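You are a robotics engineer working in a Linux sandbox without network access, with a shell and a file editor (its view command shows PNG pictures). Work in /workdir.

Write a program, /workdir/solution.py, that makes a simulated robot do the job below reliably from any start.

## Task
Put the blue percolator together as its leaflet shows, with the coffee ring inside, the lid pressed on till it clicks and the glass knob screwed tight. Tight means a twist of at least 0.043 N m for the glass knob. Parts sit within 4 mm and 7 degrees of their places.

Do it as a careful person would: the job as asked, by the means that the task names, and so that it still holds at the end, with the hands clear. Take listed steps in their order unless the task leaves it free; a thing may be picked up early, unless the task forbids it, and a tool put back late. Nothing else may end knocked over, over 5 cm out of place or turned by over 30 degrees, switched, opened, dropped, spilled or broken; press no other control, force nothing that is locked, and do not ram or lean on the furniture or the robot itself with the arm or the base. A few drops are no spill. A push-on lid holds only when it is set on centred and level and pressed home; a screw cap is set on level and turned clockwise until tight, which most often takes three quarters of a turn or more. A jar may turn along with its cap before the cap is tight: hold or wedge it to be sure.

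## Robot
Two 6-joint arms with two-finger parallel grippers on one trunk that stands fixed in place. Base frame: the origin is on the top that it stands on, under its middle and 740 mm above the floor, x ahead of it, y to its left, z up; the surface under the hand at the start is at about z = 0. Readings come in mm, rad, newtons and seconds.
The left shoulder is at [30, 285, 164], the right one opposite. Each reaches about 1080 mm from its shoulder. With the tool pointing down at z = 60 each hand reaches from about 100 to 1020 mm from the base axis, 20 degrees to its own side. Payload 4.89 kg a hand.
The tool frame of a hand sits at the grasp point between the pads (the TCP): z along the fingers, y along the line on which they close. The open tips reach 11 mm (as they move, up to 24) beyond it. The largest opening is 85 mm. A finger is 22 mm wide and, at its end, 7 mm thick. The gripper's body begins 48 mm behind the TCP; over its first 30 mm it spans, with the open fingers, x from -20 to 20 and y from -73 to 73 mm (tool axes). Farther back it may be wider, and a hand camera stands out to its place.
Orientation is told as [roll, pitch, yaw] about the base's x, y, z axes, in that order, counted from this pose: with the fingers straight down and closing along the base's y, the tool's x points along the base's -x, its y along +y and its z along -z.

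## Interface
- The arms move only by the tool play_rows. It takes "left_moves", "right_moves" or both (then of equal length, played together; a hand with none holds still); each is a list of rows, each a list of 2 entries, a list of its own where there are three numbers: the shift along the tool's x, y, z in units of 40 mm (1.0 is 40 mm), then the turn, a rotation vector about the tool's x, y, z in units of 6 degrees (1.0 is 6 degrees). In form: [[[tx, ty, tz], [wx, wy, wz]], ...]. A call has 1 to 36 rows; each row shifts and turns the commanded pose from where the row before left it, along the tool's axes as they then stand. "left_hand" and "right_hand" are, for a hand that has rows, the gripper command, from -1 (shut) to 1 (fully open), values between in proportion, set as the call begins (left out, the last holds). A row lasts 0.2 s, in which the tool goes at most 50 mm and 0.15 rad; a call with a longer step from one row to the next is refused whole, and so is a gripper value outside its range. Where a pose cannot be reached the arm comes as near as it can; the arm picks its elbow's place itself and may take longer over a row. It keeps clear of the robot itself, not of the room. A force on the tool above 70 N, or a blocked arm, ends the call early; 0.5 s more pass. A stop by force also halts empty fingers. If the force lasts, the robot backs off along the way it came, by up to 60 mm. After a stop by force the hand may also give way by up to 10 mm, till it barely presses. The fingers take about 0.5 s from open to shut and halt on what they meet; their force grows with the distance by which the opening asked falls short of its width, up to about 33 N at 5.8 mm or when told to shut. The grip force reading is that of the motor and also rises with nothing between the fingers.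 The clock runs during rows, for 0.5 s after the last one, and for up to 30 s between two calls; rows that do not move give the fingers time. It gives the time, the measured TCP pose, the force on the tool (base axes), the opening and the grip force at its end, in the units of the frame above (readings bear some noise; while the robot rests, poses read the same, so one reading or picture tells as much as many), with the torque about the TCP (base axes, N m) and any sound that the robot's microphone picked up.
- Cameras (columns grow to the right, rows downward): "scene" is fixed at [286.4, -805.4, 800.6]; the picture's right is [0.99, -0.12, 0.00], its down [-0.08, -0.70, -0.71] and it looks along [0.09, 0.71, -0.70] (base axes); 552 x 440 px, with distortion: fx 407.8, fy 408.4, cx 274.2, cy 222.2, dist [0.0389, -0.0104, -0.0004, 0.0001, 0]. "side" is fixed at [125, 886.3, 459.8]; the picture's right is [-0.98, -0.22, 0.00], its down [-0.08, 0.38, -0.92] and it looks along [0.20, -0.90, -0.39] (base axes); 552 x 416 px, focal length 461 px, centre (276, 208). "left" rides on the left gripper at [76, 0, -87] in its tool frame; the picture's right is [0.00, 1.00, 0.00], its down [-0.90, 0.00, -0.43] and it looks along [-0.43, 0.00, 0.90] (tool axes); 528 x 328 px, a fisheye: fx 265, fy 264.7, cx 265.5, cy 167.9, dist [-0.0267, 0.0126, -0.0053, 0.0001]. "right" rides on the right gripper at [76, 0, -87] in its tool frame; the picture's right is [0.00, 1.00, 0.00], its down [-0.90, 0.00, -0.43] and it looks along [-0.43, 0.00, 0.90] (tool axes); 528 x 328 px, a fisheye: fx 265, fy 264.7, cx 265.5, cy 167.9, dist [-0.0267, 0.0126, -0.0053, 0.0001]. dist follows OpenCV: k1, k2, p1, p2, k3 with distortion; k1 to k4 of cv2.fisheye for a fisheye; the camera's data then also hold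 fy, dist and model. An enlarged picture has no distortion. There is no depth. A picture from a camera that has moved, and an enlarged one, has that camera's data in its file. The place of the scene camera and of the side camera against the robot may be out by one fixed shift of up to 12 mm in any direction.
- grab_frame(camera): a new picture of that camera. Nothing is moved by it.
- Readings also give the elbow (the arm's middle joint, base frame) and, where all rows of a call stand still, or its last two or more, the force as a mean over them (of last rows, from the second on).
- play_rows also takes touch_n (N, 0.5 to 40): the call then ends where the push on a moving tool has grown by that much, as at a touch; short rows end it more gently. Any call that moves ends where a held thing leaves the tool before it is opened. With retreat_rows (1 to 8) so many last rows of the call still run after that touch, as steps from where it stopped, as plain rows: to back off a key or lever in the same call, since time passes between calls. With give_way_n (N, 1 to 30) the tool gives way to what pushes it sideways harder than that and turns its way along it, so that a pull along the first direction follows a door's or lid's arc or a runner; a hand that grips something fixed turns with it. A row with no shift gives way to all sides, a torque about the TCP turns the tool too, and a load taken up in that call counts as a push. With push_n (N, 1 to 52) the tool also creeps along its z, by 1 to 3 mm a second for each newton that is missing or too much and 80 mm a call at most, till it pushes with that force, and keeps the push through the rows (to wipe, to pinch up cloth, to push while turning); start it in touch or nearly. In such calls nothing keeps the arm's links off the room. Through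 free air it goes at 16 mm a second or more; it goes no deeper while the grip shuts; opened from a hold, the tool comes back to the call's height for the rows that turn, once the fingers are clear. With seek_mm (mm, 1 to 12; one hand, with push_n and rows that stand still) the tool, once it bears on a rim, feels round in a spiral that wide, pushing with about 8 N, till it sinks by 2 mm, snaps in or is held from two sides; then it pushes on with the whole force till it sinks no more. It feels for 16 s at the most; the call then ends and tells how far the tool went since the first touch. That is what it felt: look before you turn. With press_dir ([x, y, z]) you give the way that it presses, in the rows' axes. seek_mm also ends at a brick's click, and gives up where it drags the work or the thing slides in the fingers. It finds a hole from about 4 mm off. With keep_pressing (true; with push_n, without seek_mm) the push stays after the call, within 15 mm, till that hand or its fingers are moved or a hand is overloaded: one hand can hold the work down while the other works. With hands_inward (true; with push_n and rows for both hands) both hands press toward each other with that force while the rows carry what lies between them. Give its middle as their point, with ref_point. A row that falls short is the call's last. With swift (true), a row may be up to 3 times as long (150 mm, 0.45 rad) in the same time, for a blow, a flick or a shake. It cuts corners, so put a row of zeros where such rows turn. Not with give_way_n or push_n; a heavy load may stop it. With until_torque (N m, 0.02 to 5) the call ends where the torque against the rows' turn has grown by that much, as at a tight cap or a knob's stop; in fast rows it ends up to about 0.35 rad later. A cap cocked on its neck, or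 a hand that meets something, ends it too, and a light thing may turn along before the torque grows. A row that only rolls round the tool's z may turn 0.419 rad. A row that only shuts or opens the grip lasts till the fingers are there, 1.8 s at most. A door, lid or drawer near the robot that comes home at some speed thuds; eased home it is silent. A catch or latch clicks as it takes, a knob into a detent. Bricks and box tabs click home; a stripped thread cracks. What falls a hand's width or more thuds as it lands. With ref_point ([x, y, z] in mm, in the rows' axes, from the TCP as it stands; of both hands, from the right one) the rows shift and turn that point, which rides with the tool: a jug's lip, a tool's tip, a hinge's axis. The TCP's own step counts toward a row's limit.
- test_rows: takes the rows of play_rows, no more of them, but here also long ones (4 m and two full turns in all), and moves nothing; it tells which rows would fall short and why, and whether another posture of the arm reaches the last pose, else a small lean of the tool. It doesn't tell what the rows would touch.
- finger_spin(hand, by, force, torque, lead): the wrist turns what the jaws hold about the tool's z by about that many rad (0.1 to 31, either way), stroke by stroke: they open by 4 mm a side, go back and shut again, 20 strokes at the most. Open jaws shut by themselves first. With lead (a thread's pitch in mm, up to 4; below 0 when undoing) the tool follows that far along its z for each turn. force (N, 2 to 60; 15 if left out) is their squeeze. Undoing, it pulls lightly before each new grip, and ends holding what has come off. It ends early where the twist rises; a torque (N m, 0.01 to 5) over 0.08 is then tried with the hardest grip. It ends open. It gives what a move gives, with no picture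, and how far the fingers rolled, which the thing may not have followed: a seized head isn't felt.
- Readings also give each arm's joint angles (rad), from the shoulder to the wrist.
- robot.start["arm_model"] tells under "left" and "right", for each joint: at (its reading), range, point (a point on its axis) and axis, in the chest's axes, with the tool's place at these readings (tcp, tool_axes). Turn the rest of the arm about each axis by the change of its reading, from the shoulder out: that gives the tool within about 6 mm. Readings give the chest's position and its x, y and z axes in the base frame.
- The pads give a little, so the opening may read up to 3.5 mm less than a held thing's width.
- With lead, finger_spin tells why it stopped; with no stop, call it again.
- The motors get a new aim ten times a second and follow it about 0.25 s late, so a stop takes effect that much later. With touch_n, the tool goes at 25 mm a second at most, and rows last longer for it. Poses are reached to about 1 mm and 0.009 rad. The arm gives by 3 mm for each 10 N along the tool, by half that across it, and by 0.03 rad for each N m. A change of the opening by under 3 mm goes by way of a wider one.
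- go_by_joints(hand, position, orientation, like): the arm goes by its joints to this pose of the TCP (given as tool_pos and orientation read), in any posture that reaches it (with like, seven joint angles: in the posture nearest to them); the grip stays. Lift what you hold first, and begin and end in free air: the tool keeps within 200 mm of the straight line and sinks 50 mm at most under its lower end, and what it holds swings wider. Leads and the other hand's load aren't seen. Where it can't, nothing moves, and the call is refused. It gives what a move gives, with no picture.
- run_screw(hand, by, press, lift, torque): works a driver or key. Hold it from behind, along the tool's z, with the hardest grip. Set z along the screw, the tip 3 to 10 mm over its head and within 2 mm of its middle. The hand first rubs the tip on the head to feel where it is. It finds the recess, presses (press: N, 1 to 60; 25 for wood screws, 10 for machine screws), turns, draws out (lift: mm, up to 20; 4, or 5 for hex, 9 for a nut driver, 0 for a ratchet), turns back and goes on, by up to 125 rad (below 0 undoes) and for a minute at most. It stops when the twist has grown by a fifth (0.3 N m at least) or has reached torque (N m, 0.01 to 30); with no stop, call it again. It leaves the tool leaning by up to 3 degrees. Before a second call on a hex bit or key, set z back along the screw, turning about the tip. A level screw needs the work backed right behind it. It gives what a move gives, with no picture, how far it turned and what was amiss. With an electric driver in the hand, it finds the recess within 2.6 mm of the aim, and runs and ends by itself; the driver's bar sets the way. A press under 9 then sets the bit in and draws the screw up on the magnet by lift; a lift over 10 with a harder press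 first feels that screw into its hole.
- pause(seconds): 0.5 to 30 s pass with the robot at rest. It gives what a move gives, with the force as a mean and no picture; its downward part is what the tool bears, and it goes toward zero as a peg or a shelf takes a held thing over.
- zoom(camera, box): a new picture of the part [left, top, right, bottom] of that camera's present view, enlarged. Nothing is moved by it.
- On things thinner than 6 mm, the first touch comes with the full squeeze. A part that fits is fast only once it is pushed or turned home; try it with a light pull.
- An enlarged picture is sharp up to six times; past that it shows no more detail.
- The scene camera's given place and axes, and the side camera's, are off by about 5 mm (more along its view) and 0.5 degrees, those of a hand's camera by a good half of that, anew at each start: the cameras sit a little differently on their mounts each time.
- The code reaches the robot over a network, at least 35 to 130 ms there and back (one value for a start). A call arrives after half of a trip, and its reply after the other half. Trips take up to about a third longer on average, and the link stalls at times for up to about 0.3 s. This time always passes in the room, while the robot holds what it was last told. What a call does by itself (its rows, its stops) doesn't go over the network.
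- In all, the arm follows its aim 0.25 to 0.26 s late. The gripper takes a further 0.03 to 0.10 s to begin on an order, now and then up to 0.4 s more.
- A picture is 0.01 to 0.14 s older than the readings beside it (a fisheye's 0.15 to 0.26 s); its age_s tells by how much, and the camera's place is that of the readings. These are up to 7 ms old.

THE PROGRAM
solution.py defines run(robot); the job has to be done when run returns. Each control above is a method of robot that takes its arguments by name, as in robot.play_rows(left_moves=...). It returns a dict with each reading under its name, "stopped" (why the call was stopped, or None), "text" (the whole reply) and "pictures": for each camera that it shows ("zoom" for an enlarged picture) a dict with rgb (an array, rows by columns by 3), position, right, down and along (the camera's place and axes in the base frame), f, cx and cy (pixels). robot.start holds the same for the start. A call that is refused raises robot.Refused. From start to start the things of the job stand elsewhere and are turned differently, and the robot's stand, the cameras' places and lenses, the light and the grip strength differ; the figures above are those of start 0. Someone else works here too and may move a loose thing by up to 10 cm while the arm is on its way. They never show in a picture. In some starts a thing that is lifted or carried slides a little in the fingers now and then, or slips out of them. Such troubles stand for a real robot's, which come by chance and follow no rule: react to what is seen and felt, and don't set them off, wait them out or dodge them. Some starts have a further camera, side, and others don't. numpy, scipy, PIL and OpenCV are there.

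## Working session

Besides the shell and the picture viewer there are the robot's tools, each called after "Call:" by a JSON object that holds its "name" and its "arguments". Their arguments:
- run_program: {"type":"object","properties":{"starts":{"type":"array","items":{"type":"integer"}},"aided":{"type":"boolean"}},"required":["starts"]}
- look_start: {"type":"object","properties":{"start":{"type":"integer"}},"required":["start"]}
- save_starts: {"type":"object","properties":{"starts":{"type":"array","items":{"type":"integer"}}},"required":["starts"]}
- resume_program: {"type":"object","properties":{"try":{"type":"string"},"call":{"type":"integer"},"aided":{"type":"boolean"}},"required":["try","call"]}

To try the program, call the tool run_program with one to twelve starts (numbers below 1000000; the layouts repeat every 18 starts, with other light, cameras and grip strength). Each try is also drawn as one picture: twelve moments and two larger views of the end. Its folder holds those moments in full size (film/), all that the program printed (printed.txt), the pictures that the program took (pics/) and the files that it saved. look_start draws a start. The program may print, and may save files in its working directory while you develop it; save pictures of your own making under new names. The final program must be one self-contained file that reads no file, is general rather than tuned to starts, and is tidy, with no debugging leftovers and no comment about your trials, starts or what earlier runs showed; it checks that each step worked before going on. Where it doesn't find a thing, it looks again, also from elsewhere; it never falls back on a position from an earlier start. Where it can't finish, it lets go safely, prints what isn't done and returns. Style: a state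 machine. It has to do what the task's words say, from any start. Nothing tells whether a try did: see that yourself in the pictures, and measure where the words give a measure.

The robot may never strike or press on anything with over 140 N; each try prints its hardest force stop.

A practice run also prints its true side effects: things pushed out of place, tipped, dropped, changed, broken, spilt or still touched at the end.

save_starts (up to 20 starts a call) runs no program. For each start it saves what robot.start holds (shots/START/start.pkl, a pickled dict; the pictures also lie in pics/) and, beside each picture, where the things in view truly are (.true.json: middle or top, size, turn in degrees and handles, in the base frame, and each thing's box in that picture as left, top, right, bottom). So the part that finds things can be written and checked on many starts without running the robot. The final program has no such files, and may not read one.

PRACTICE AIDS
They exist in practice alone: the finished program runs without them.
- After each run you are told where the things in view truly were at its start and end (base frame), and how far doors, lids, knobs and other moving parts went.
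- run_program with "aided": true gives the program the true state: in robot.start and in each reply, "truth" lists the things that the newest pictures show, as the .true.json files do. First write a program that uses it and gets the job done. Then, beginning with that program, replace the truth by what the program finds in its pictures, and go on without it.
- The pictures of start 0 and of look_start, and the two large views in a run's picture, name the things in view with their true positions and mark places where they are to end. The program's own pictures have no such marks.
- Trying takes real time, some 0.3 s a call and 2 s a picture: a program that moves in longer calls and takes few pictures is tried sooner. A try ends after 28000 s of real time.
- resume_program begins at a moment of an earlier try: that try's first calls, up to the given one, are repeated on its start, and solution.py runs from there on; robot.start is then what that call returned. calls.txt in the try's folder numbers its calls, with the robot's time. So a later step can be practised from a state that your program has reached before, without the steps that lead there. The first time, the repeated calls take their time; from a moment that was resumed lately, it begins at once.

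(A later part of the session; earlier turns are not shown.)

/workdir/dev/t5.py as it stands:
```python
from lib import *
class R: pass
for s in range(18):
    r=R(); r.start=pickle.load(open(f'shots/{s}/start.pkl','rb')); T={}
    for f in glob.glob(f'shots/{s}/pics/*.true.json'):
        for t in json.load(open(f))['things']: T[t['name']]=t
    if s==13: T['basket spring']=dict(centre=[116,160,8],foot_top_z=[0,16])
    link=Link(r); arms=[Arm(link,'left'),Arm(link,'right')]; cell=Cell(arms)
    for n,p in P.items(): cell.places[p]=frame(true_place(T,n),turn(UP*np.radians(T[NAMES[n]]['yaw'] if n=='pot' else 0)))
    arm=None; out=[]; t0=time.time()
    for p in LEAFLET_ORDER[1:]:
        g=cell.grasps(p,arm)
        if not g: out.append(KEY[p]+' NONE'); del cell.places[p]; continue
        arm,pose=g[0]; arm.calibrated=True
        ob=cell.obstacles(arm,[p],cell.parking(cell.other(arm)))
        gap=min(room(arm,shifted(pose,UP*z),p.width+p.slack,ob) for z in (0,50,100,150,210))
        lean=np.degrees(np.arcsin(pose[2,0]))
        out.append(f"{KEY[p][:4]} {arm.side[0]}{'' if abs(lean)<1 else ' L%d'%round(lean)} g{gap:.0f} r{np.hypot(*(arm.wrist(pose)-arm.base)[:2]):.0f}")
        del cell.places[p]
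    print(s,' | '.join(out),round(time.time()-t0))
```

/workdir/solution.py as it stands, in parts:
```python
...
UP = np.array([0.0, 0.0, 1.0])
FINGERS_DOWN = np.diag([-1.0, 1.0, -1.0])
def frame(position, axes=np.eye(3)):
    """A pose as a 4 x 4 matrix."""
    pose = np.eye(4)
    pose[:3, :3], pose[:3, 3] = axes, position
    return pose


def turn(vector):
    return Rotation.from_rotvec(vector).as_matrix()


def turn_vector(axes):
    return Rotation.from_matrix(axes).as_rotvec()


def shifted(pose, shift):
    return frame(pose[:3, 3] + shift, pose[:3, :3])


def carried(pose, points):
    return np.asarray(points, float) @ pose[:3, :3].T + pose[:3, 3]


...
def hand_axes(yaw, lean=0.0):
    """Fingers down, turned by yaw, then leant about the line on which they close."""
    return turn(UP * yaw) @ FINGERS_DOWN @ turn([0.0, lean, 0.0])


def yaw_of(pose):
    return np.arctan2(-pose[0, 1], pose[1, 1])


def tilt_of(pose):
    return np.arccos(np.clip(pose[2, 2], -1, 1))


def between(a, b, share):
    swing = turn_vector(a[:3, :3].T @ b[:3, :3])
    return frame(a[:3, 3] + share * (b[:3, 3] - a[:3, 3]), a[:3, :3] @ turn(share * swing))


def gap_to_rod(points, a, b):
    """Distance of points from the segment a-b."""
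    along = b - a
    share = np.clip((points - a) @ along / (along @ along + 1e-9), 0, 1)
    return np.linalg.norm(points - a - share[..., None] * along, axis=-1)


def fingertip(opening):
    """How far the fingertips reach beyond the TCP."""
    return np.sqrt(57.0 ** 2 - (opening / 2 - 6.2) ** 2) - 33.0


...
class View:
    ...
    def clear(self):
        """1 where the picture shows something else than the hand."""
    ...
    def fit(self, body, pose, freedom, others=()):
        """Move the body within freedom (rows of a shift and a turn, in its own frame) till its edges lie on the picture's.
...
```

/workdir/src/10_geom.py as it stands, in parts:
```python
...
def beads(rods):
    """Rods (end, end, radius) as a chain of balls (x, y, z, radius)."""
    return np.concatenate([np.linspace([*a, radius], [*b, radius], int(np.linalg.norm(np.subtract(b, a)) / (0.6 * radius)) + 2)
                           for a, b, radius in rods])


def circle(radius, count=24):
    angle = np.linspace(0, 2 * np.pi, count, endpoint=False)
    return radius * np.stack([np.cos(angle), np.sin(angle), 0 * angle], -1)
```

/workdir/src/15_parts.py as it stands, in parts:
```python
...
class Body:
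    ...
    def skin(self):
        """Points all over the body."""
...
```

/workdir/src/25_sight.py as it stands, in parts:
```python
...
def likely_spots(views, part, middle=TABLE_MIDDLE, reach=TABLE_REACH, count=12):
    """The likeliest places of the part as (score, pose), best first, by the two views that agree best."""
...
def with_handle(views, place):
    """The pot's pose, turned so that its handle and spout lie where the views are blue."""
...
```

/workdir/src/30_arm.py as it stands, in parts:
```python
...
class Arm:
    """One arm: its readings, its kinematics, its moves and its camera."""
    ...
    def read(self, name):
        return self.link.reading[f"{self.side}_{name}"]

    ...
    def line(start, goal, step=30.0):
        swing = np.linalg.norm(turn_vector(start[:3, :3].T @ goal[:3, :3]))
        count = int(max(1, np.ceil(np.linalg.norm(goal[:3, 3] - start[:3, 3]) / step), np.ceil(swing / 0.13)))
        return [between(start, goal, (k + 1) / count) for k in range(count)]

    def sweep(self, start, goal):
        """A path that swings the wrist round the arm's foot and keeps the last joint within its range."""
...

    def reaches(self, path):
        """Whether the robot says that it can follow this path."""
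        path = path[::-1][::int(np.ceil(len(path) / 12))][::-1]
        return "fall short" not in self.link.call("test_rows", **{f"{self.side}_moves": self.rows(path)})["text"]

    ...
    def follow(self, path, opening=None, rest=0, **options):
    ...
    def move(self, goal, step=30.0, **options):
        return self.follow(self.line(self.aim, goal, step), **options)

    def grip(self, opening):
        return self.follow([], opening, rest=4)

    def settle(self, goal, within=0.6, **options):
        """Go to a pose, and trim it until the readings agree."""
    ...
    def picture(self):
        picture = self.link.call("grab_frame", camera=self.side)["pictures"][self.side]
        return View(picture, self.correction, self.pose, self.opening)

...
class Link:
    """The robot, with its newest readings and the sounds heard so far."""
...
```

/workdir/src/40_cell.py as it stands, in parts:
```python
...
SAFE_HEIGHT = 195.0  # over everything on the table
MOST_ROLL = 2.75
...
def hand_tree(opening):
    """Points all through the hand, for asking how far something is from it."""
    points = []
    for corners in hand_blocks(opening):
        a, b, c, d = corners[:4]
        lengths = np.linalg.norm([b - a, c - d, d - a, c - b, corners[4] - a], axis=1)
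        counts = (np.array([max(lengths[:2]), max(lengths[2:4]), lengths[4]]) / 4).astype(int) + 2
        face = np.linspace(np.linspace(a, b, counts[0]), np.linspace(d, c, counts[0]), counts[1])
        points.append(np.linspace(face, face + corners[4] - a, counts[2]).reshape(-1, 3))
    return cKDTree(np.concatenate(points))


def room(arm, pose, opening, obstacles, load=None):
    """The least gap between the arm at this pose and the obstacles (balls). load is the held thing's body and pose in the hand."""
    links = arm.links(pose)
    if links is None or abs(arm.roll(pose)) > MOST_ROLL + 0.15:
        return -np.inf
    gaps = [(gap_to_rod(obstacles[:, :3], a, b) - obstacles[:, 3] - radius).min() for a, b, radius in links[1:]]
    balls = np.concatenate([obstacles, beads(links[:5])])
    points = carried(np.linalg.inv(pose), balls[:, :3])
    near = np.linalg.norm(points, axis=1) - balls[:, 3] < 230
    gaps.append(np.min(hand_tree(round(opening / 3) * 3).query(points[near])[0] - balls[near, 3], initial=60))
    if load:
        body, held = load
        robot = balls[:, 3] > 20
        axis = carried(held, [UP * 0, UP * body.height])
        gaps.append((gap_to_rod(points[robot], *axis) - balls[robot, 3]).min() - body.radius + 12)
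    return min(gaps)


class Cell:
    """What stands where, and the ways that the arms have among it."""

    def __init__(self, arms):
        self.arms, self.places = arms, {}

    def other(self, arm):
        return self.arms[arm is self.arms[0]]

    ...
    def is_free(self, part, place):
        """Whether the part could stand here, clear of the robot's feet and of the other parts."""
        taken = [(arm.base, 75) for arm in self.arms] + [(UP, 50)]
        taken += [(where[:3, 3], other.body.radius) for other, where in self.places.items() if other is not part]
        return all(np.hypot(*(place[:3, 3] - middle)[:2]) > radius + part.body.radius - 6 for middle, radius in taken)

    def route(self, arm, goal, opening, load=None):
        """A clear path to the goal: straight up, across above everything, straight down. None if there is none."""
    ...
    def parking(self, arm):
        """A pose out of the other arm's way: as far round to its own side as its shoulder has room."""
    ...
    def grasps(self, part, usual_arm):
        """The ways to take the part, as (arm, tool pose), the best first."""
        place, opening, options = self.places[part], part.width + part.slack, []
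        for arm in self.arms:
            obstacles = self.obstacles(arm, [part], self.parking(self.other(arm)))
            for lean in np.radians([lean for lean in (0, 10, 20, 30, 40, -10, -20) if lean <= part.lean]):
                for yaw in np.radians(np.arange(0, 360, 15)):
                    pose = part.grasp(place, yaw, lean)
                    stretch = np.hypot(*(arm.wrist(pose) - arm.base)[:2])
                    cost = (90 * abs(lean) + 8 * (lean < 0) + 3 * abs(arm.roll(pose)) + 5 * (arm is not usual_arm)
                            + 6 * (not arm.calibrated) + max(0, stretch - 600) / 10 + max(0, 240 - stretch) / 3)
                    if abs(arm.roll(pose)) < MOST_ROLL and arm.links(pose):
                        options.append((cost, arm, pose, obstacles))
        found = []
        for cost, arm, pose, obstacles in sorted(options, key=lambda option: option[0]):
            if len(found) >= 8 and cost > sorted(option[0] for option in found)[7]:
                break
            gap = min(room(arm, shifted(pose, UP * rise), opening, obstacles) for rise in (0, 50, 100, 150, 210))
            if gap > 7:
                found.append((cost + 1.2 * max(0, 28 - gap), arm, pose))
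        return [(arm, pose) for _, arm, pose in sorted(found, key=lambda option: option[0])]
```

```bash
cd /workdir && python3 - <<'E'
s=open('src/40_cell.py').read()
a=s.index('def room('); b=s.index('class Cell:')
s=s[:a]+'''def room(arm, pose, opening, obstacles, load=None):
    """The least gap, up to 30 mm, between the arm at this pose and the obstacles (balls x, y, z, radius).

    load is the held part's body and its pose in the tool frame."""
    links = arm.links(pose)
    if links is None or abs(arm.roll(pose)) > MOST_ROLL + 0.15:
        return -np.inf
    high = obstacles[obstacles[:, 2] + obstacles[:, 3] > 70]
    gaps = [30.0] + [(gap_to_rod(high[:, :3], a, b) - high[:, 3] - radius).min() for a, b, radius in links[1:]]
    balls = np.concatenate([obstacles, beads(links[:5])])
    points, radii = carried(np.linalg.inv(pose), balls[:, :3]), balls[:, 3]
    tree, big = hand_tree(round(opening / 3) * 3), radii > 20
    near = np.linalg.norm(points - np.clip(points, tree.mins, tree.maxes), axis=1) - radii < 30
    for group, bound in ((near & big, 130), (near & ~big, 38)):
        gaps.append(np.min(tree.query(points[group], distance_upper_bound=bound)[0] - radii[group], initial=30))
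    if load:
        body, held = load
        axis = carried(held, [UP * 0, UP * body.height])
        gaps.append((gap_to_rod(points[big], *axis) - radii[big]).min() - body.radius + 12)
    return min(gaps)


'''+s[b:]
a=s.index('        found = []')
s=s[:a]+'''        found = []
        for cost, arm, pose, obstacles in sorted(options, key=lambda option: option[0]):
            if len(found) >= 6 and cost > sorted(option[0] for option in found)[5]:
                break
            gap = np.inf
            for rise in (0, 50, 100, 150, 210):
                gap = gap if gap < 7 else min(gap, room(arm, shifted(pose, UP * rise), opening, obstacles))
            if gap >= 7:
                found.append((cost + 1.5 * max(0, 22 - gap), arm, pose))
        return [(arm, pose) for _, arm, pose in sorted(found, key=lambda option: option[0])]
'''
s=s.replace("cost = (90 * abs(lean)","cost = (120 * abs(lean)").replace("max(0, 240 - stretch) / 3","max(0, 230 - stretch) / 3")
s=s.replace("return cKDTree(np.concatenate(points))","return cKDTree(np.concatenate(points), leafsize=32)")
open('src/40_cell.py','w').write(s)
E
cat > src/60_job.py <<'E'
# ------------------------------------------------------------------ the job

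SURVEY_STOPS = [[(430, 280), (380, 30), (150, 150)],
                [(330, 460), (480, 130), (260, 60), (230, 280)],
                [(470, 400), (300, 180), (120, 90)]]
CALIBRATION_STOPS = [(-2.4, (0, 0, 85)), (-1.2, (35, 50, 190)), (0.0, (0, -45, 95)),
                     (0.7, (-50, 0, 190)), (1.6, (10, 45, 90)), (2.5, (30, -50, 180))]
MOST_SETBACKS = 7      # for one part
ROD_TOP = STEM.seat + STEM.body.height
THREAD_PITCH, THREAD_LENGTH = 3.0, 6.0
TIGHT, TWIST_LIMIT = 0.043, 0.13  # N m


def shifts(*vectors):
    """Freedom for a fit: shifts along these vectors."""
    return [[*vector, 0, 0, 0] for vector in vectors]


def sideways(reach):
    return shifts((reach, 0, 0), (0, reach, 0))


class Setback(Exception):
    """A step didn't work; the job goes on from a safe state."""


class Job:
    """The state machine. Each state is a method that returns the name of the next."""

    def __init__(self, robot):
        self.link = Link(robot)
        self.cell = Cell([Arm(self.link, "left"), Arm(self.link, "right")])
        self.places = self.cell.places
        self.stack = [POT]   # what is assembled
        self.spots = {}      # further places where a part may be
        self.arm = None      # the arm at work
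        self.pickup = None   # its pose for taking the next part
        self.held = None     # that part's pose in the tool frame, while it is held
        self.surveys = self.setbacks = 0
        self.trouble = ""

    def run(self):
        state = "survey"
        while state != "end":
            try:
                state = getattr(self, state)()
            except (Setback, self.link.robot.Refused) as why:
                self.trouble, self.setbacks = str(why), self.setbacks + 1
                print(f"{self.part.name}, {state}: {why}")
                state = "end" if state == "give_up" else "give_up" if self.setbacks > MOST_SETBACKS else "recover"

    @property
    def part(self):
        return LEAFLET_ORDER[min(len(self.stack), len(LEAFLET_ORDER) - 1)]

    @property
    def load(self):
        return None if self.held is None else (self.part.body, self.held)

    @property
    def landmark(self):
        """The part that shows best where the percolator stands."""
        return LID if LID in self.stack else POT

    # Moving.

    def check(self, stopped=None):
        if self.held is not None and abs(self.arm.opening - self.part.width) > 4:
            raise Setback("it slipped in the fingers")
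        if stopped:
            raise Setback(stopped)

    def travel(self, goal, opening=None, arm=None, then=()):
        """Go to a pose over the top of everything, if there is a way there and on through the poses in then."""
        arm = arm or self.arm
        path = self.cell.route(arm, goal, max(arm.opening, opening or 0), self.load if arm is self.arm else None)
        if path is None or not arm.reaches(path, then):
            return False
        self.check(arm.follow(path, opening, rest=2))
        return True

    def park(self, arm):
        goal = self.cell.parking(arm)
        if np.linalg.norm(goal[:3, 3] - arm.aim[:3, 3]) > 20:
            self.travel(goal, arm=arm)

    def lower(self, distance, force=4.0, step=5.0):
        """Go straight down till the hand feels this force. Returns whether it did."""
        stopped = self.arm.move(shifted(self.arm.aim, -UP * distance), step, touch_n=force)
        self.check()
        return stopped is not None

    def rise(self, distance):
        self.check(self.arm.move(shifted(self.arm.aim, UP * distance), 15.0, rest=2))

    def let_go(self, wider=14.0):
        self.held = None
        self.arm.grip(min(85.0, self.arm.opening + wider))

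    # Looking.

    def in_the_way(self, part):
        """What may hide the part, as (body, pose)."""
        others = [(other.body, self.places[other]) for other in self.stack if other is not part]
        return others + ([] if self.held is None or part is self.part else [(self.part.body, self.arm.pose @ self.held)])

    def close_up(self, part, place, margin):
        points = carried(place, part.body.skin[part.body.skin[:, 2] >= (130 if part is POT else 0)])
        return self.arm.close_up(np.concatenate([points + shift for shift in circle(margin, 4)]))

    def match(self, view, part, place, freedom):
        """The part's pose near this place in the view, or None if the view doesn't show it there."""
        if view is None:
            return None
        pose, quality = view.fit(part.body, place, freedom, self.in_the_way(part))
        return pose if quality >= part.clear_fit else None

    def look(self, part, place, reach=10.0):
        """Look for the part close to this place. Returns the view, and its pose or None."""
        view = self.close_up(part, place, reach + 3)
        return view, self.match(view, part, place, sideways(reach))

    def look_around(self, part, reach=10.0):
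        """Look for the part where it was, then round about. Returns the view, and its pose or None."""
        last = self.places[part]
        view, place = self.look(part, last, reach)
        if place is None:
            wide = self.arm.picture()
            wide.pose = shifted(wide.pose, -UP * last[2, 3])
            spots = [spot for _, spot in likely_spots([wide], part, last[:2, 3], (170, 170))]
            for spot in [spot for spot in spots if part in self.stack or self.cell.is_free(part, spot)][:3]:
                view, place = self.look(part, shifted(spot, UP * last[2, 3]))
                if place is not None:
                    break
        return view, place

    def locate_percolator(self):
        """Update the places of all that is assembled. Returns the view."""
        landmark = self.landmark
        view, place = self.look_around(landmark, 8.0)
        if place is None:
            raise Setback("the pot isn't where it was")
        shift = place[:3, 3] - self.places[landmark][:3, 3]
        for part in self.stack:
            self.places[part] = shifted(self.places[part], shift)
        if np.linalg.norm(shift) > 20:
            self.places[POT] = with_handle([self.arm.picture()], self.places[POT])
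        return view

    def measure_hold(self):
        """Update the part's pose in the fingers, where it may have slid or tipped."""
        part, place = self.part, self.arm.pose @ self.held
        view = self.close_up(part, place, 9)
        pinch = carried(np.linalg.inv(self.held), UP * (fingertip(part.width) - 8))[2]
        swing = 5.0 / max(part.body.radius, part.body.height)
        freedom = shifts((5, 0, 0), (0, 0, 8), (0, 1.5, 0)) + [[-pinch * swing, 0, 0, 0, swing, 0]]
        place = self.match(view, part, place, freedom)
        if place is None:
            raise Setback("it doesn't sit in the fingers as it should")
        self.held = np.linalg.inv(self.arm.pose) @ place

    # States.

    def survey(self):
        """Look over the whole table with both hands and note where each loose part is likeliest."""
        if self.surveys == len(SURVEY_STOPS):
            self.trouble = "it isn't to be seen standing on the table"
            return "give_up"
        views, straight_down = [], hand_axes(0, np.arctan2(-self.cell.arms[0].mount[0, 2], self.cell.arms[0].mount[2, 2]))
        for arm in self.cell.arms:
            other = self.cell.other(arm)
            if POT in self.places:
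                self.park(other)
            else:
                self.travel(frame([430, other.sign * 286, 400], FINGERS_DOWN), arm=other)
            for x, y in SURVEY_STOPS[self.surveys]:
                goal = frame([x, arm.sign * y, 460] - straight_down @ arm.mount[:3, 3], straight_down)
                if self.travel(goal, 85, arm):
                    views.append(arm.picture())
        self.surveys += 1
        sought = [part for part in LEAFLET_ORDER if part not in self.stack or len(self.stack) == 1]
        self.spots = {part: likely_spots(views, part) for part in sought} if views else {}
        for part in sought:
            self.places.pop(part, None)
        for _, part, spot in sorted(((score, part, spot) for part in self.spots for score, spot in self.spots[part]), key=lambda s: -s[0]):
            if part not in self.places and self.cell.is_free(part, spot):
                self.places[part] = with_handle(views, spot) if part is POT else spot
        return "choose" if POT in self.places and self.part in self.places else "survey"

    def choose(self):
        """Choose the arm and its pose for taking the part, and bring the hand over it."""
        part = self.part
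        if part not in self.places:
            return "survey"
        for arm, pose in self.cell.grasps(part, self.arm):
            self.arm, self.pickup = arm, pose
            self.park(self.cell.other(arm))
            if not arm.calibrated:
                return "calibrate"
            hover = shifted(pose, UP * max(90.0, 225 - pose[2, 3]))
            if self.travel(hover, 85, then=[between(hover, pose, 0.5), pose]):
                return "find"
        return "look_elsewhere"

    def calibrate(self):
        """Find how the hand's camera sits on its mount, by views of the percolator's rim from all round."""
        arm, landmark, views, middles = self.arm, self.landmark, [], []
        radius, height = landmark.marks[0]
        for roll, spot in CALIBRATION_STOPS:
            middle = self.places[landmark][:3, 3] + UP * height
            axes = hand_axes(arm.heading(frame(middle, FINGERS_DOWN)) + roll)
            if any(self.travel(frame(middle - axes @ np.multiply(spot, [share, share, 1]), axes), 85) for share in (1, -1)):
                views.append(self.locate_percolator())
                middles.append(self.places[landmark][:3, 3] + UP * height)
        if len(views) < 4:
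            raise Setback("too few views of the rim")
        correction, misfit = camera_correction(views, middles, radius)
        if misfit > 0.4:
            raise Setback("the views of the rim don't agree")
        arm.correction, arm.calibrated = correction, True
        return "choose"

    def find(self):
        """From above, see that the part is there, or where it has gone."""
        part = self.part
        _, place = self.look_around(part)
        if place is None:
            return "look_elsewhere"
        shift, self.places[part] = place[:3, 3] - self.places[part][:3, 3], place
        self.pickup = shifted(self.pickup, shift)
        return "approach" if np.linalg.norm(shift) < 8 else "choose"

    def look_elsewhere(self):
        """Try the part's next likeliest place, or survey anew."""
        part = self.part
        tried = self.places.pop(part)
        self.spots[part] = [(score, spot) for score, spot in self.spots.get(part, [])[:4] if score > 0.2
                            and np.linalg.norm(spot[:3, 3] - tried[:3, 3]) > 30 and self.cell.is_free(part, spot)]
        if not self.spots[part]:
            return "survey"
        self.places[part] = self.spots[part].pop(0)[1]
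        return "choose"

    def approach(self):
        """Bring the fingertips just over the part and line them up by a close look."""
        part, arm = self.part, self.arm
        above = UP * (part.body.height - part.tips + 15)
        self.check(arm.move(shifted(self.pickup, above), 20.0, opening=85, rest=2))
        _, place = self.look(part, self.places[part], 5.0)
        if place is None:
            raise Setback("it isn't where it was")
        self.pickup, self.places[part] = shifted(self.pickup, place[:3, 3] - self.places[part][:3, 3]), place
        self.check(arm.settle(shifted(self.pickup, above), opening=part.width + part.slack))
        return "grasp"

    def grasp(self):
        part, arm = self.part, self.arm
        if self.lower(arm.pose[2, 3] - self.pickup[2, 3]) and arm.pose[2, 3] > self.pickup[2, 3] + 3:
            raise Setback("the fingers met something")
        arm.grip(0)
        if abs(arm.opening - part.width) > 2.5:
            raise Setback("the fingers didn't close on it")
        place = frame(self.places.pop(part)[:3, 3], turn(UP * yaw_of(arm.pose)))
        self.held = np.linalg.inv(arm.pose) @ place
        self.held[1, 3] = 0.0
        self.rise(25)
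        return "carry"

    def carry(self):
        """Carry the part to where the camera sees the percolator past it, and measure both."""
        part, arm = self.part, self.arm
        obstacles = self.cell.obstacles(arm, [STEM, SPRING, RING, SPREADER, LID] if part is not STEM else [])
        seat = self.places[POT][:3, 3] + UP * (part.seat + part.drop)
        options = []
        for yaw in np.radians(np.arange(0, 360, 15)):
            pose = frame(seat, turn(UP * yaw)) @ np.linalg.inv(self.held)
            camera = self.places[POT][:3, 3] + UP * POT.body.height - 300 * pose[:3, 2]
            peek = frame(camera - pose[:3, :3] @ arm.mount[:3, 3], pose[:3, :3])
            if abs(arm.roll(pose)) < MOST_ROLL - 0.2 and room(arm, peek, part.width, obstacles, self.load) > 10:
                cost = abs(arm.roll(pose) - arm.roll(arm.aim)) - min(12, room(arm, pose, part.width + 10, obstacles))
                options.append((cost, peek, pose))
        for _, peek, pose in sorted(options, key=lambda option: option[0])[:8]:
            if self.travel(peek, then=[shifted(pose, UP * 120), pose]):
                break
        else:
            raise Setback("no way to the pot")
        self.measure_hold()
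        view = self.locate_percolator()
        if part.guide is not self.landmark:
            place = self.match(view, part.guide, self.places[part.guide], sideways(3))
            self.places[part.guide] = self.places[part.guide] if place is None else place
        return "align"

    def over_guide(self, height):
        """The tool's pose that holds the part upright and centred, with its foot at this height."""
        x, y = self.places[self.part.guide][:2, 3]
        return frame([x, y, height], turn(UP * yaw_of(self.arm.aim))) @ np.linalg.inv(self.held)

    def foot_height(self):
        return (self.arm.pose @ self.held)[2, 3]

    def align(self):
        """Hold the part just over its way in."""
        arm = self.arm
        entry = max(self.places[part][2, 3] + part.body.height for part in self.stack)
        high = self.over_guide(entry + 35)
        beside = frame([*high[:2, 3], max(arm.aim[2, 3] - 40, high[2, 3])], high[:3, :3])
        self.check(arm.follow(arm.line(arm.aim, beside) + arm.line(beside, high, 20.0), rest=2))
        self.measure_hold()
        self.check(arm.settle(self.over_guide(entry + 8)))
        return "insert"

    def insert(self):
        """Lower the part by touch, to its seat or to where it slides on alone."""
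        part = self.part
        touched = self.lower(self.foot_height() - part.seat - (part.drop or -4))
        short = self.foot_height() - part.seat - part.drop
        if touched and part.drop and self.foot_height() < min(ROD_TOP - 25, part.seat + 50):
            self.rise(5)
        elif short > 4 or (not touched and not part.drop):
            self.rise(max(0.0, ROD_TOP + 25 - self.foot_height()))
            raise Setback(f"it stopped {short:.0f} mm from its seat")
        return "press" if part is LID else "release"

    def press(self):
        """Press the lid home till it clicks."""
        for force in (18.0, 30.0, 40.0):
            if any("snap" in sound or "click" in sound for sound in self.link.sounds):
                break
            self.lower(16, force, 1.0)
        if not any("snap" in sound or "click" in sound for sound in self.link.sounds):
            self.rise(50)
            raise Setback("the lid didn't click")
        self.rise(max(1.0, self.arm.read("ft_force")[2] * 0.25))
        return "release"

    def release(self):
        part = self.part
        self.places[part] = frame([*self.places[part.guide][:2, 3], part.seat])
        self.let_go(6 if part is RING else 14)
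        self.rise(SAFE_HEIGHT + 45 - self.arm.aim[2, 3] + (part is KNOB) * 25)
        return "verify"

    def verify(self):
        """See that the part sits where the leaflet shows it."""
        part = self.part
        self.arm.grip(85)
        _, place = self.look(part, self.places[part], 4.0)
        if place is None:
            print("not seen in its seat")
        else:
            self.places[part] = place
        if part is KNOB:
            return "screw"
        self.stack.append(part)
        self.setbacks = self.surveys = 0
        self.link.sounds.clear()
        return "choose"

    def screw(self):
        """Turn the knob down in strokes, pressing so that the pot stays put, till it is tight."""
        arm, turned = self.arm, 0.0
        place = self.places[KNOB]
        obstacles = self.cell.obstacles(arm, [KNOB])
        heading = arm.heading(frame(place[:3, 3], FINGERS_DOWN))

        def at(roll):
            sunk = min(THREAD_LENGTH, turned * THREAD_PITCH / (2 * np.pi))
            return KNOB.grasp(shifted(place, -UP * sunk), heading + roll, 0.0)

        rolls = [0.0]
        for roll in np.arange(0.1, MOST_ROLL - 0.1, 0.1):
            rolls = [roll] * (rolls[0] > roll - 0.15 and room(arm, at(roll), 60, obstacles) > 12) + rolls
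            rolls = rolls + [-roll] * (rolls[-1] < 0.15 - roll and room(arm, at(-roll), 60, obstacles) > 12)
        if not self.travel(shifted(at(rolls[0]), UP * 40), KNOB.width + KNOB.slack):
            raise Setback("no way to the knob")
        while turned < 2 * np.pi * (THREAD_LENGTH / THREAD_PITCH + 0.6):
            self.check(arm.follow(arm.sweep(arm.aim, shifted(at(rolls[0]), UP * max(0, arm.aim[2, 3] - at(0)[2, 3])))))
            self.check(arm.settle(at(rolls[0])))
            arm.grip(0)
            start, stopped = arm.roll(arm.pose), None
            for first in range(1, len(rolls), 18):
                path = [frame(arm.aim[:3, 3], at(roll)[:3, :3]) for roll in rolls[first:first + 18]]
                stopped = arm.follow(path, push_n=11, until_torque=TWIST_LIMIT)
                if stopped:
                    break
            turned += start - arm.roll(arm.pose)
            twist = arm.read("torque")[2]
            arm.grip(KNOB.width + KNOB.slack)
            if stopped:
                break
        print("turned", turned, twist, stopped)
        self.stack.append(KNOB)
        return "finish"

    def recover(self):
        """After a setback: go on with the part if it is still held, else lift the hand clear and seek it."""
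        arm, part = self.arm, self.part
        if arm is None:
            return "survey"
        arm.aim = arm.pose
        if self.held is not None and abs(arm.opening - part.width) <= 4:
            return "carry"
        if self.held is not None:
            self.places[part] = frame([*(arm.pose @ self.held)[:2, 3], 0.0])
        self.let_go()
        self.rise(max(0.0, SAFE_HEIGHT + 45 - arm.aim[2, 3]))
        return "choose"

    def give_up(self):
        print(f"Not done: {', '.join(part.name for part in LEAFLET_ORDER if part not in self.stack)}. "
              f"The {self.part.name}: {self.trouble}.")
        return "finish"

    def finish(self):
        if self.arm is not None:
            self.rise(max(0.0, 330 - self.arm.aim[2, 3]))
        return "end"


def run(robot):
    Job(robot).run()
E
python3 - <<'E'
s=open('/workdir/src/30_arm.py').read()
s=s.replace('''    def reaches(self, path):
        """Whether the robot says that it can follow this path."""
        path = path[::-1][::int(np.ceil(len(path) / 12))][::-1]
''','''    def reaches(self, path, then=()):
        """Whether the robot says that it can follow this path, and go on through the poses in then."""
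        path = path[::-1][::int(np.ceil(len(path) / 10))][::-1] + list(then)
''')
open('/workdir/src/30_arm.py','w').write(s)
E
cat > dev/hooks.py <<'E'


# ---- development hooks (never part of the final program)
import pickle, time, traceback
_NAMES={'pot':'enamel percolator pot','pump stem':'pump stem','spring':'basket spring','basket':'coffee basket','coffee ring':'coffee filter ring','spreader plate':'spreader plate','lid':'percolator lid','glass knob':'glass knob'}
_T={}; _REC=[]; _S=dict(state='',calls=0,pics=0)
def _true(name):
    t=_T.get(_NAMES[name])
    if t is None: return None
    c=np.array(t['centre'],float)
    if name=='pot': y=np.radians(t['yaw']); c[:2]-=13.5*np.array([np.cos(y),np.sin(y)])
    c[2]=t['foot_top_z'][0]; return c
_call=Link.call
def _hook_call(self,name,**a):
    r=_call(self,name,**a); _S['calls']+=1
    if r.get('pictures'):
        for p in r['pictures'].values(): _S['pics']+=1; p['call']=_S['calls']
        if 'truth' in r:
            _S['fresh']={t['name'] for t in r['truth']}
            for t in r['truth']: _T[t['name']]=t
    if name=='test_rows':
        if 'fall short' in r['text']: print('   test_rows:',r['text'][:220].replace('\n',' '))
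    elif name=='play_rows' and (r['stopped'] or r.get('heard') or 'touch_n' in a or 'push_n' in a):
        s='left' if 'left_moves' in a else 'right'
        print(f"   #{_S['calls']} p={np.round(r[s+'_tool_pos'],1).tolist()} F={r[s+'_ft_force']} Tz={r[s+'_torque'][2]} w={r[s+'_gripper_width']} {str(r['stopped'])[:70]} {r.get('heard','')}")
    return r
Link.call=_hook_call
_match=Job.match
def _hook_match(self,view,part,place,freedom):
    if view is None: print('   no view'); return None
    others=self.in_the_way(part)
    pose,q=view.fit(part.body,place,freedom,others)
    t=_true(part.name) if _NAMES[part.name] in _S.get('fresh',()) else None
    hand=self.held is not None and part is self.part
    tt=_T.get(_NAMES[part.name],{}).get('tilt')
    print(f"   #{_S['calls']} fit {part.name}{' in hand' if hand else ''} q={q:.2f} moved={np.round(pose[:3,3]-place[:3,3],1).tolist()} tilt={np.degrees(tilt_of(pose)):.1f}"+('' if t is None else f" err={np.round(pose[:3,3]-t,1).tolist()} true tilt {tt}"))
    _REC.append(dict(call=view.lens['call'],state=_S['state'],part=part.name,hand=hand,cam=view.pose,tool=view.tool,opening=view.opening,place=place,freedom=freedom,pose=pose,q=q,truth=t,tilt=tt,side=self.arm.side,
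        others=[([p.name for p in LEAFLET_ORDER if p.body is b][0],w) for b,w in others]))
    if HELP and t is not None:
        near=np.linalg.norm(t-place[:3,3])<np.linalg.norm(np.array(freedom)[0,:3])+6
        if not near: return None
        if np.linalg.norm((pose[:3,3]-t)*[1,1,0.5])>2.5 and not (hand and tt): print('   HELPED'); return frame(t,place[:3,:3])
        return pose
    return pose if q>=part.clear_fit else None
Job.match=_hook_match
_cc=camera_correction
def camera_correction(*a):
    c,m=_cc(*a); print('   correction',c[:3,3].round(2),np.degrees(turn_vector(c[:3,:3])).round(2),'misfit',round(m,3)); return c,m
def _wrap(name):
    f=getattr(Job,name)
    def g(self):
        _S['state']=name; t0=time.process_time()
        print(f"#{_S['calls']} t={self.link.reading['t']:.0f} {name} {self.part.name}")
        n=f(self)
        if name=='survey':
            for p,w in self.places.items():
                t=_true(p.name); print('   ',p.name,w[:2,3].round(),[round(float(s),2) for s,_ in self.spots.get(p,[])[:3]],'' if t is None else (w[:2,3]-t[:2]).round(), (round(np.degrees(np.arctan2(w[1,0],w[0,0]))),_T.get(_NAMES['pot'],{}).get('yaw')) if p is POT else '')
        if name=='choose' and n=='find': print(f"    {self.arm.side} lean {np.degrees(np.arcsin(self.pickup[2,0])):.0f} roll {self.arm.roll(self.pickup):.1f}")
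        if time.process_time()-t0>8: print('    cpu',round(time.process_time()-t0))
        return n
    setattr(Job,name,g)
for _n in STATES: _wrap(_n)
def run(robot):
    for t in robot.start.get('truth',[]): _T[t['name']]=t
    t0=time.time()
    try: Job(robot).run()
    except Exception: print(traceback.format_exc())
    print('calls',_S['calls'],'pics',_S['pics'],'real',round(time.time()-t0))
    pickle.dump(_REC,open('rec.pkl','wb'))
E
cat > dev/build.sh <<'E'
#!/bin/bash
# build.sh final | dev [help]
cd /workdir
python3 - "$@" <<'P'
import sys,glob,re
s='\n\n'.join(open(f).read().rstrip('\n')+'\n' for f in sorted(glob.glob('src/*.py')))
if sys.argv[1]!='final':
    job=s[s.index('    # States.'):]
    states=[m for m in re.findall(r'    def (\w+)\(self\):\n',job) if m not in ('foot_height',)]
    s+=f"\nHELP={len(sys.argv)>2}\nSTATES={states}\n"+open('dev/hooks.py').read()
open('solution.py','w').write(s); compile(s,'solution.py','exec')
P
E
chmod +x dev/build.sh; dev/build.sh dev help; (cd dev; time python3 t5.py | cut -c1-200)
```

```text
0 stem l g30 r387 | spri l g30 r260 | bask l g30 r562 | ring l g30 r401 | spre l g30 r529 | lid r g30 r293 | knob r L20 g28 r264 3
1 stem l g25 r192 | spri l g30 r316 | bask l g30 r435 | ring l L10 g26 r240 | spre r L10 g25 r239 | lid r g30 r374 | knob r g30 r442 6
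2 stem l g26 r196 | spri l g30 r277 | bask l g30 r340 | ring l g30 r420 | spre r L10 g22 r243 | lid r g30 r273 | knob r g24 r499 6
3 stem l g30 r419 | spri l L-10 g10 r341 | bask l g30 r439 | ring l L10 g28 r247 | spre r g30 r378 | lid r L10 g30 r254 | knob r g27 r414 9
4 stem l g30 r335 | spri l g30 r374 | bask l g23 r225 | ring l g30 r443 | spre r L10 g25 r246 | lid r g30 r302 | knob r g18 r407 5
5 stem l g30 r347 | spri l g25 r445 | bask l g30 r415 | ring l L10 g30 r280 | spre l g26 r563 | lid l g30 r682 | knob r g30 r292 5
6 stem l g30 r363 | spri l g24 r259 | bask l g30 r486 | ring l g30 r328 | spre l g30 r343 | lid r g30 r431 | knob r g30 r529 4
7 stem l g30 r317 | spri l g13 r490 | bask l L10 g30 r217 | ring l g30 r402 | spre r L10 g30 r240 | lid r L20 g25 r247 | knob r L10 g28 r236 7
8 stem l g30 r245 | spri l g23 r415 | bask l g30 r459 | ring l L10 g30 r278 | spre r L10 g30 r276 | lid r g30 r374 | knob r g30 r281 4
9 stem l g30 r414 | spri l L10 g24 r237 | bask l g30 r514 | ring l g30 r348 | spre r g30 r253 | lid r g30 r298 | knob r L30 g27 r259 5
10 stem r g30 r436 | spri r g30 r467 | bask l g30 r232 | ring l g23 r281 | spre r L20 g24 r249 | lid r g30 r451 | knob r g30 r353 4
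11 stem l g30 r280 | spri l L10 g30 r275 | bask l g30 r449 | ring l g30 r327 | spre l g30 r422 | lid r g30 r236 | knob r L20 g28 r252 4
12 stem l g30 r299 | spri l g27 r455 | bask l g28 r438 | ring l g30 r252 | spre l g30 r437 | lid r g30 r346 | knob r L30 g17 r243 4
13 stem r g30 r421 | spri l g30 r266 | bask l g30 r357 | ring l L10 g30 r241 | spre l g30 r474 | lid r g30 r369 | knob r g30 r267 4
14 stem l g30 r437 | spri l g30 r291 | bask l L10 g30 r256 | ring l g30 r456 | spre l g30 r612 | lid l g30 r697 | knob r L10 g28 r250 5
15 stem l g30 r297 | spri l L10 g22 r268 | bask l g30 r271 | ring l g30 r355 | spre r g30 r298 | lid r L20 g30 r237 | knob r g30 r286 7
16 stem r g30 r550 | spri l L10 g25 r248 | bask l g30 r436 | ring l g27 r519 | spre r L10 g22 r245 | lid r g30 r403 | knob r g30 r247 6
17 stem l g30 r364 | spri l g30 r284 | bask l L10 g23 r222 | ring l g28 r366 | spre r L20 g26 r265 | lid r g30 r321 | knob r g22 r375 5
real	1m35.275s
user	1m31.513s
sys	0m0.426s
```

Call:
{"name": "run_program", "arguments": {"starts": [18], "aided": true}}

```text
start 18: the program ran to its end; ended at 404 s after 250 calls; force stops 0; side effects: none; picture: runs/017_start18/film.png
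truly, at the start (base frame, mm): enamel percolator pot middle [411.0, -202.0, 73.0], turned -178.0 degrees; pump stem middle [212.0, 64.0, 80.0], turned 154.0 degrees; basket spring middle [320.0, 429.0, 8.0], turned 142.0 degrees; coffee basket middle [353.0, -59.0, 23.0], turned -22.0 degrees; coffee filter ring middle [403.0, 212.0, 13.0], turned -110.0 degrees; spreader plate middle [216.0, -85.0, 9.0], turned 114.0 degrees; percolator lid middle [353.0, -435.0, 18.0], turned -64.0 degrees; glass knob middle [117.0, -252.0, 18.0], turned -83.0 degrees; percolator leaflet middle [633.0, 45.0, 133.0], turned -92.0 degrees
truly, at the end (base frame, mm): enamel percolator pot middle [411.0, -204.0, 73.0], turned -179.0 degrees; pump stem middle [426.0, -205.0, 84.0], turned -163.0 degrees; coffee basket middle [427.0, -204.0, 107.0], turned 23.0 degrees; coffee filter ring middle [426.0, -204.0, 101.0], turned -97.0 degrees; spreader plate middle [427.0, -205.0, 139.0], turned 174.0 degrees; percolator lid middle [425.0, -204.0, 155.0], turned -20.0 degrees; glass knob middle [425.0, -204.0, 190.0], turned -98.0 degrees; percolator leaflet middle [633.0, 45.0, 133.0], turned -92.0 degrees; red knob middle [270.0, 760.0, 14.0], turned -155.0 degrees; red knob middle [355.0, 760.0, 14.0], turned -40.0 degrees; burner cap middle [440.0, 760.0, 8.0], turned -90.0 degrees; small grate middle [270.0, 890.0, 21.0], turned -92.0 degrees
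e 
#208 t=340 carry lid
   #211 fit lid in hand q=0.70 moved=[0.3, 0.4, -1.6] tilt=0.3 err=[-1.3, -0.1, -0.7] true tilt 0
   #212 fit pot q=0.56 moved=[-1.2, -0.7, 0.0] tilt=0.0 err=[-1.2, -0.7, 0.0] true tilt 0
#212 t=345 align lid
   #214 fit lid in hand q=0.71 moved=[-0.1, -0.3, 0.1] tilt=0.1 err=[-0.8, -0.4, -1.0] true tilt 1
#216 t=351 insert lid
   #217 p=[424.5, -203.4, 186.6] F=[0.2, -0.9, 0.9] Tz=-0.04 w=34.5 stopped in row 8 (right hand): the force on the tool changed by as muc 
#217 t=353 press lid
   #218 p=[424.8, -203.5, 184.8] F=[-0.4, -0.5, 0.8] Tz=0.03 w=34.5 stopped in row 11 (right hand): the force on the tool changed by as mu snap
#219 t=357 release lid
#221 t=361 verify lid
   #223 fit lid q=0.65 moved=[-0.2, -0.4, 0.0] tilt=0.0 err=[-0.9, -0.8, 0.0] true tilt 0
#223 t=362 choose glass knob
    right lean 20 roll 0.4
#225 t=370 find glass knob
   #226 fit glass knob q=0.48 moved=[5.0, 0.3, 0.0] tilt=0.0 err=[-2.0, -1.7, 0.0] true tilt 0
   HELPED
#226 t=370 approach glass knob
   #228 fit glass knob q=0.49 moved=[-2.0, -1.3, 0.0] tilt=0.0 err=[-2.0, -1.3, 0.0] true tilt 0
#233 t=378 grasp glass knob
   #234 p=[118.2, -249.2, 38.7] F=[-0.8, -0.5, 0.7] Tz=-0.01 w=58.2 None 
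#236 t=383 carry glass knob
   #239 fit glass knob in hand q=0.46 moved=[-0.4, 0.7, -0.6] tilt=1.2 err=[-1.8, -0.3, -1.1] true tilt 0
   #240 fit lid q=0.74 moved=[-0.6, -0.4, 0.0] tilt=0.0 err=[-1.5, -1.3, 0.0] true tilt 0
#240 t=389 align glass knob
   #242 fit glass knob in hand q=0.51 moved=[-0.3, -0.1, 0.3] tilt=0.3 err=[-1.5, -1.0, 0.2] true tilt 1
#245 t=397 insert glass knob
   #246 p=[428.0, -200.4, 210.8] F=[-1.5, -1.1, -0.9] Tz=0.0 w=34.1 stopped in row 3 (right hand): the force on the tool changed by as muc 
#246 t=398 release glass knob
#248 t=402 verify glass knob
   #250 fit glass knob q=0.52 moved=[-0.1, -0.4, 0.0] tilt=0.0 err=[-1.6, -0.7, 0.0] true tilt 0
#250 t=403 screw glass knob
Traceback (most recent call last):
  File "solution.py", line 1263, in run
    try: Job(robot).run()
         ~~~~~~~~~~~~~~^^
  File "solution.py", line 818, in run
    state = getattr(self, state)()
  File "solution.py", line 1251, in g
    n=f(self)
  File "solution.py", line 1145, in screw
    rolls = [roll] * (rolls[0] > roll - 0.15 and room(arm, at(roll), 60, obstacles) > 12) + rolls
            ~~~~~~~^~~~~~~~~~~~~~~~~~~~~~~~~~~~~~~~~~~~~~~~~~~~~~~~~~~~~~~~~~~~~~~~~~~~~~
TypeError: can't multiply sequence by non-int of type 'numpy.bool'

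calls 250 pics 64 real 667
```

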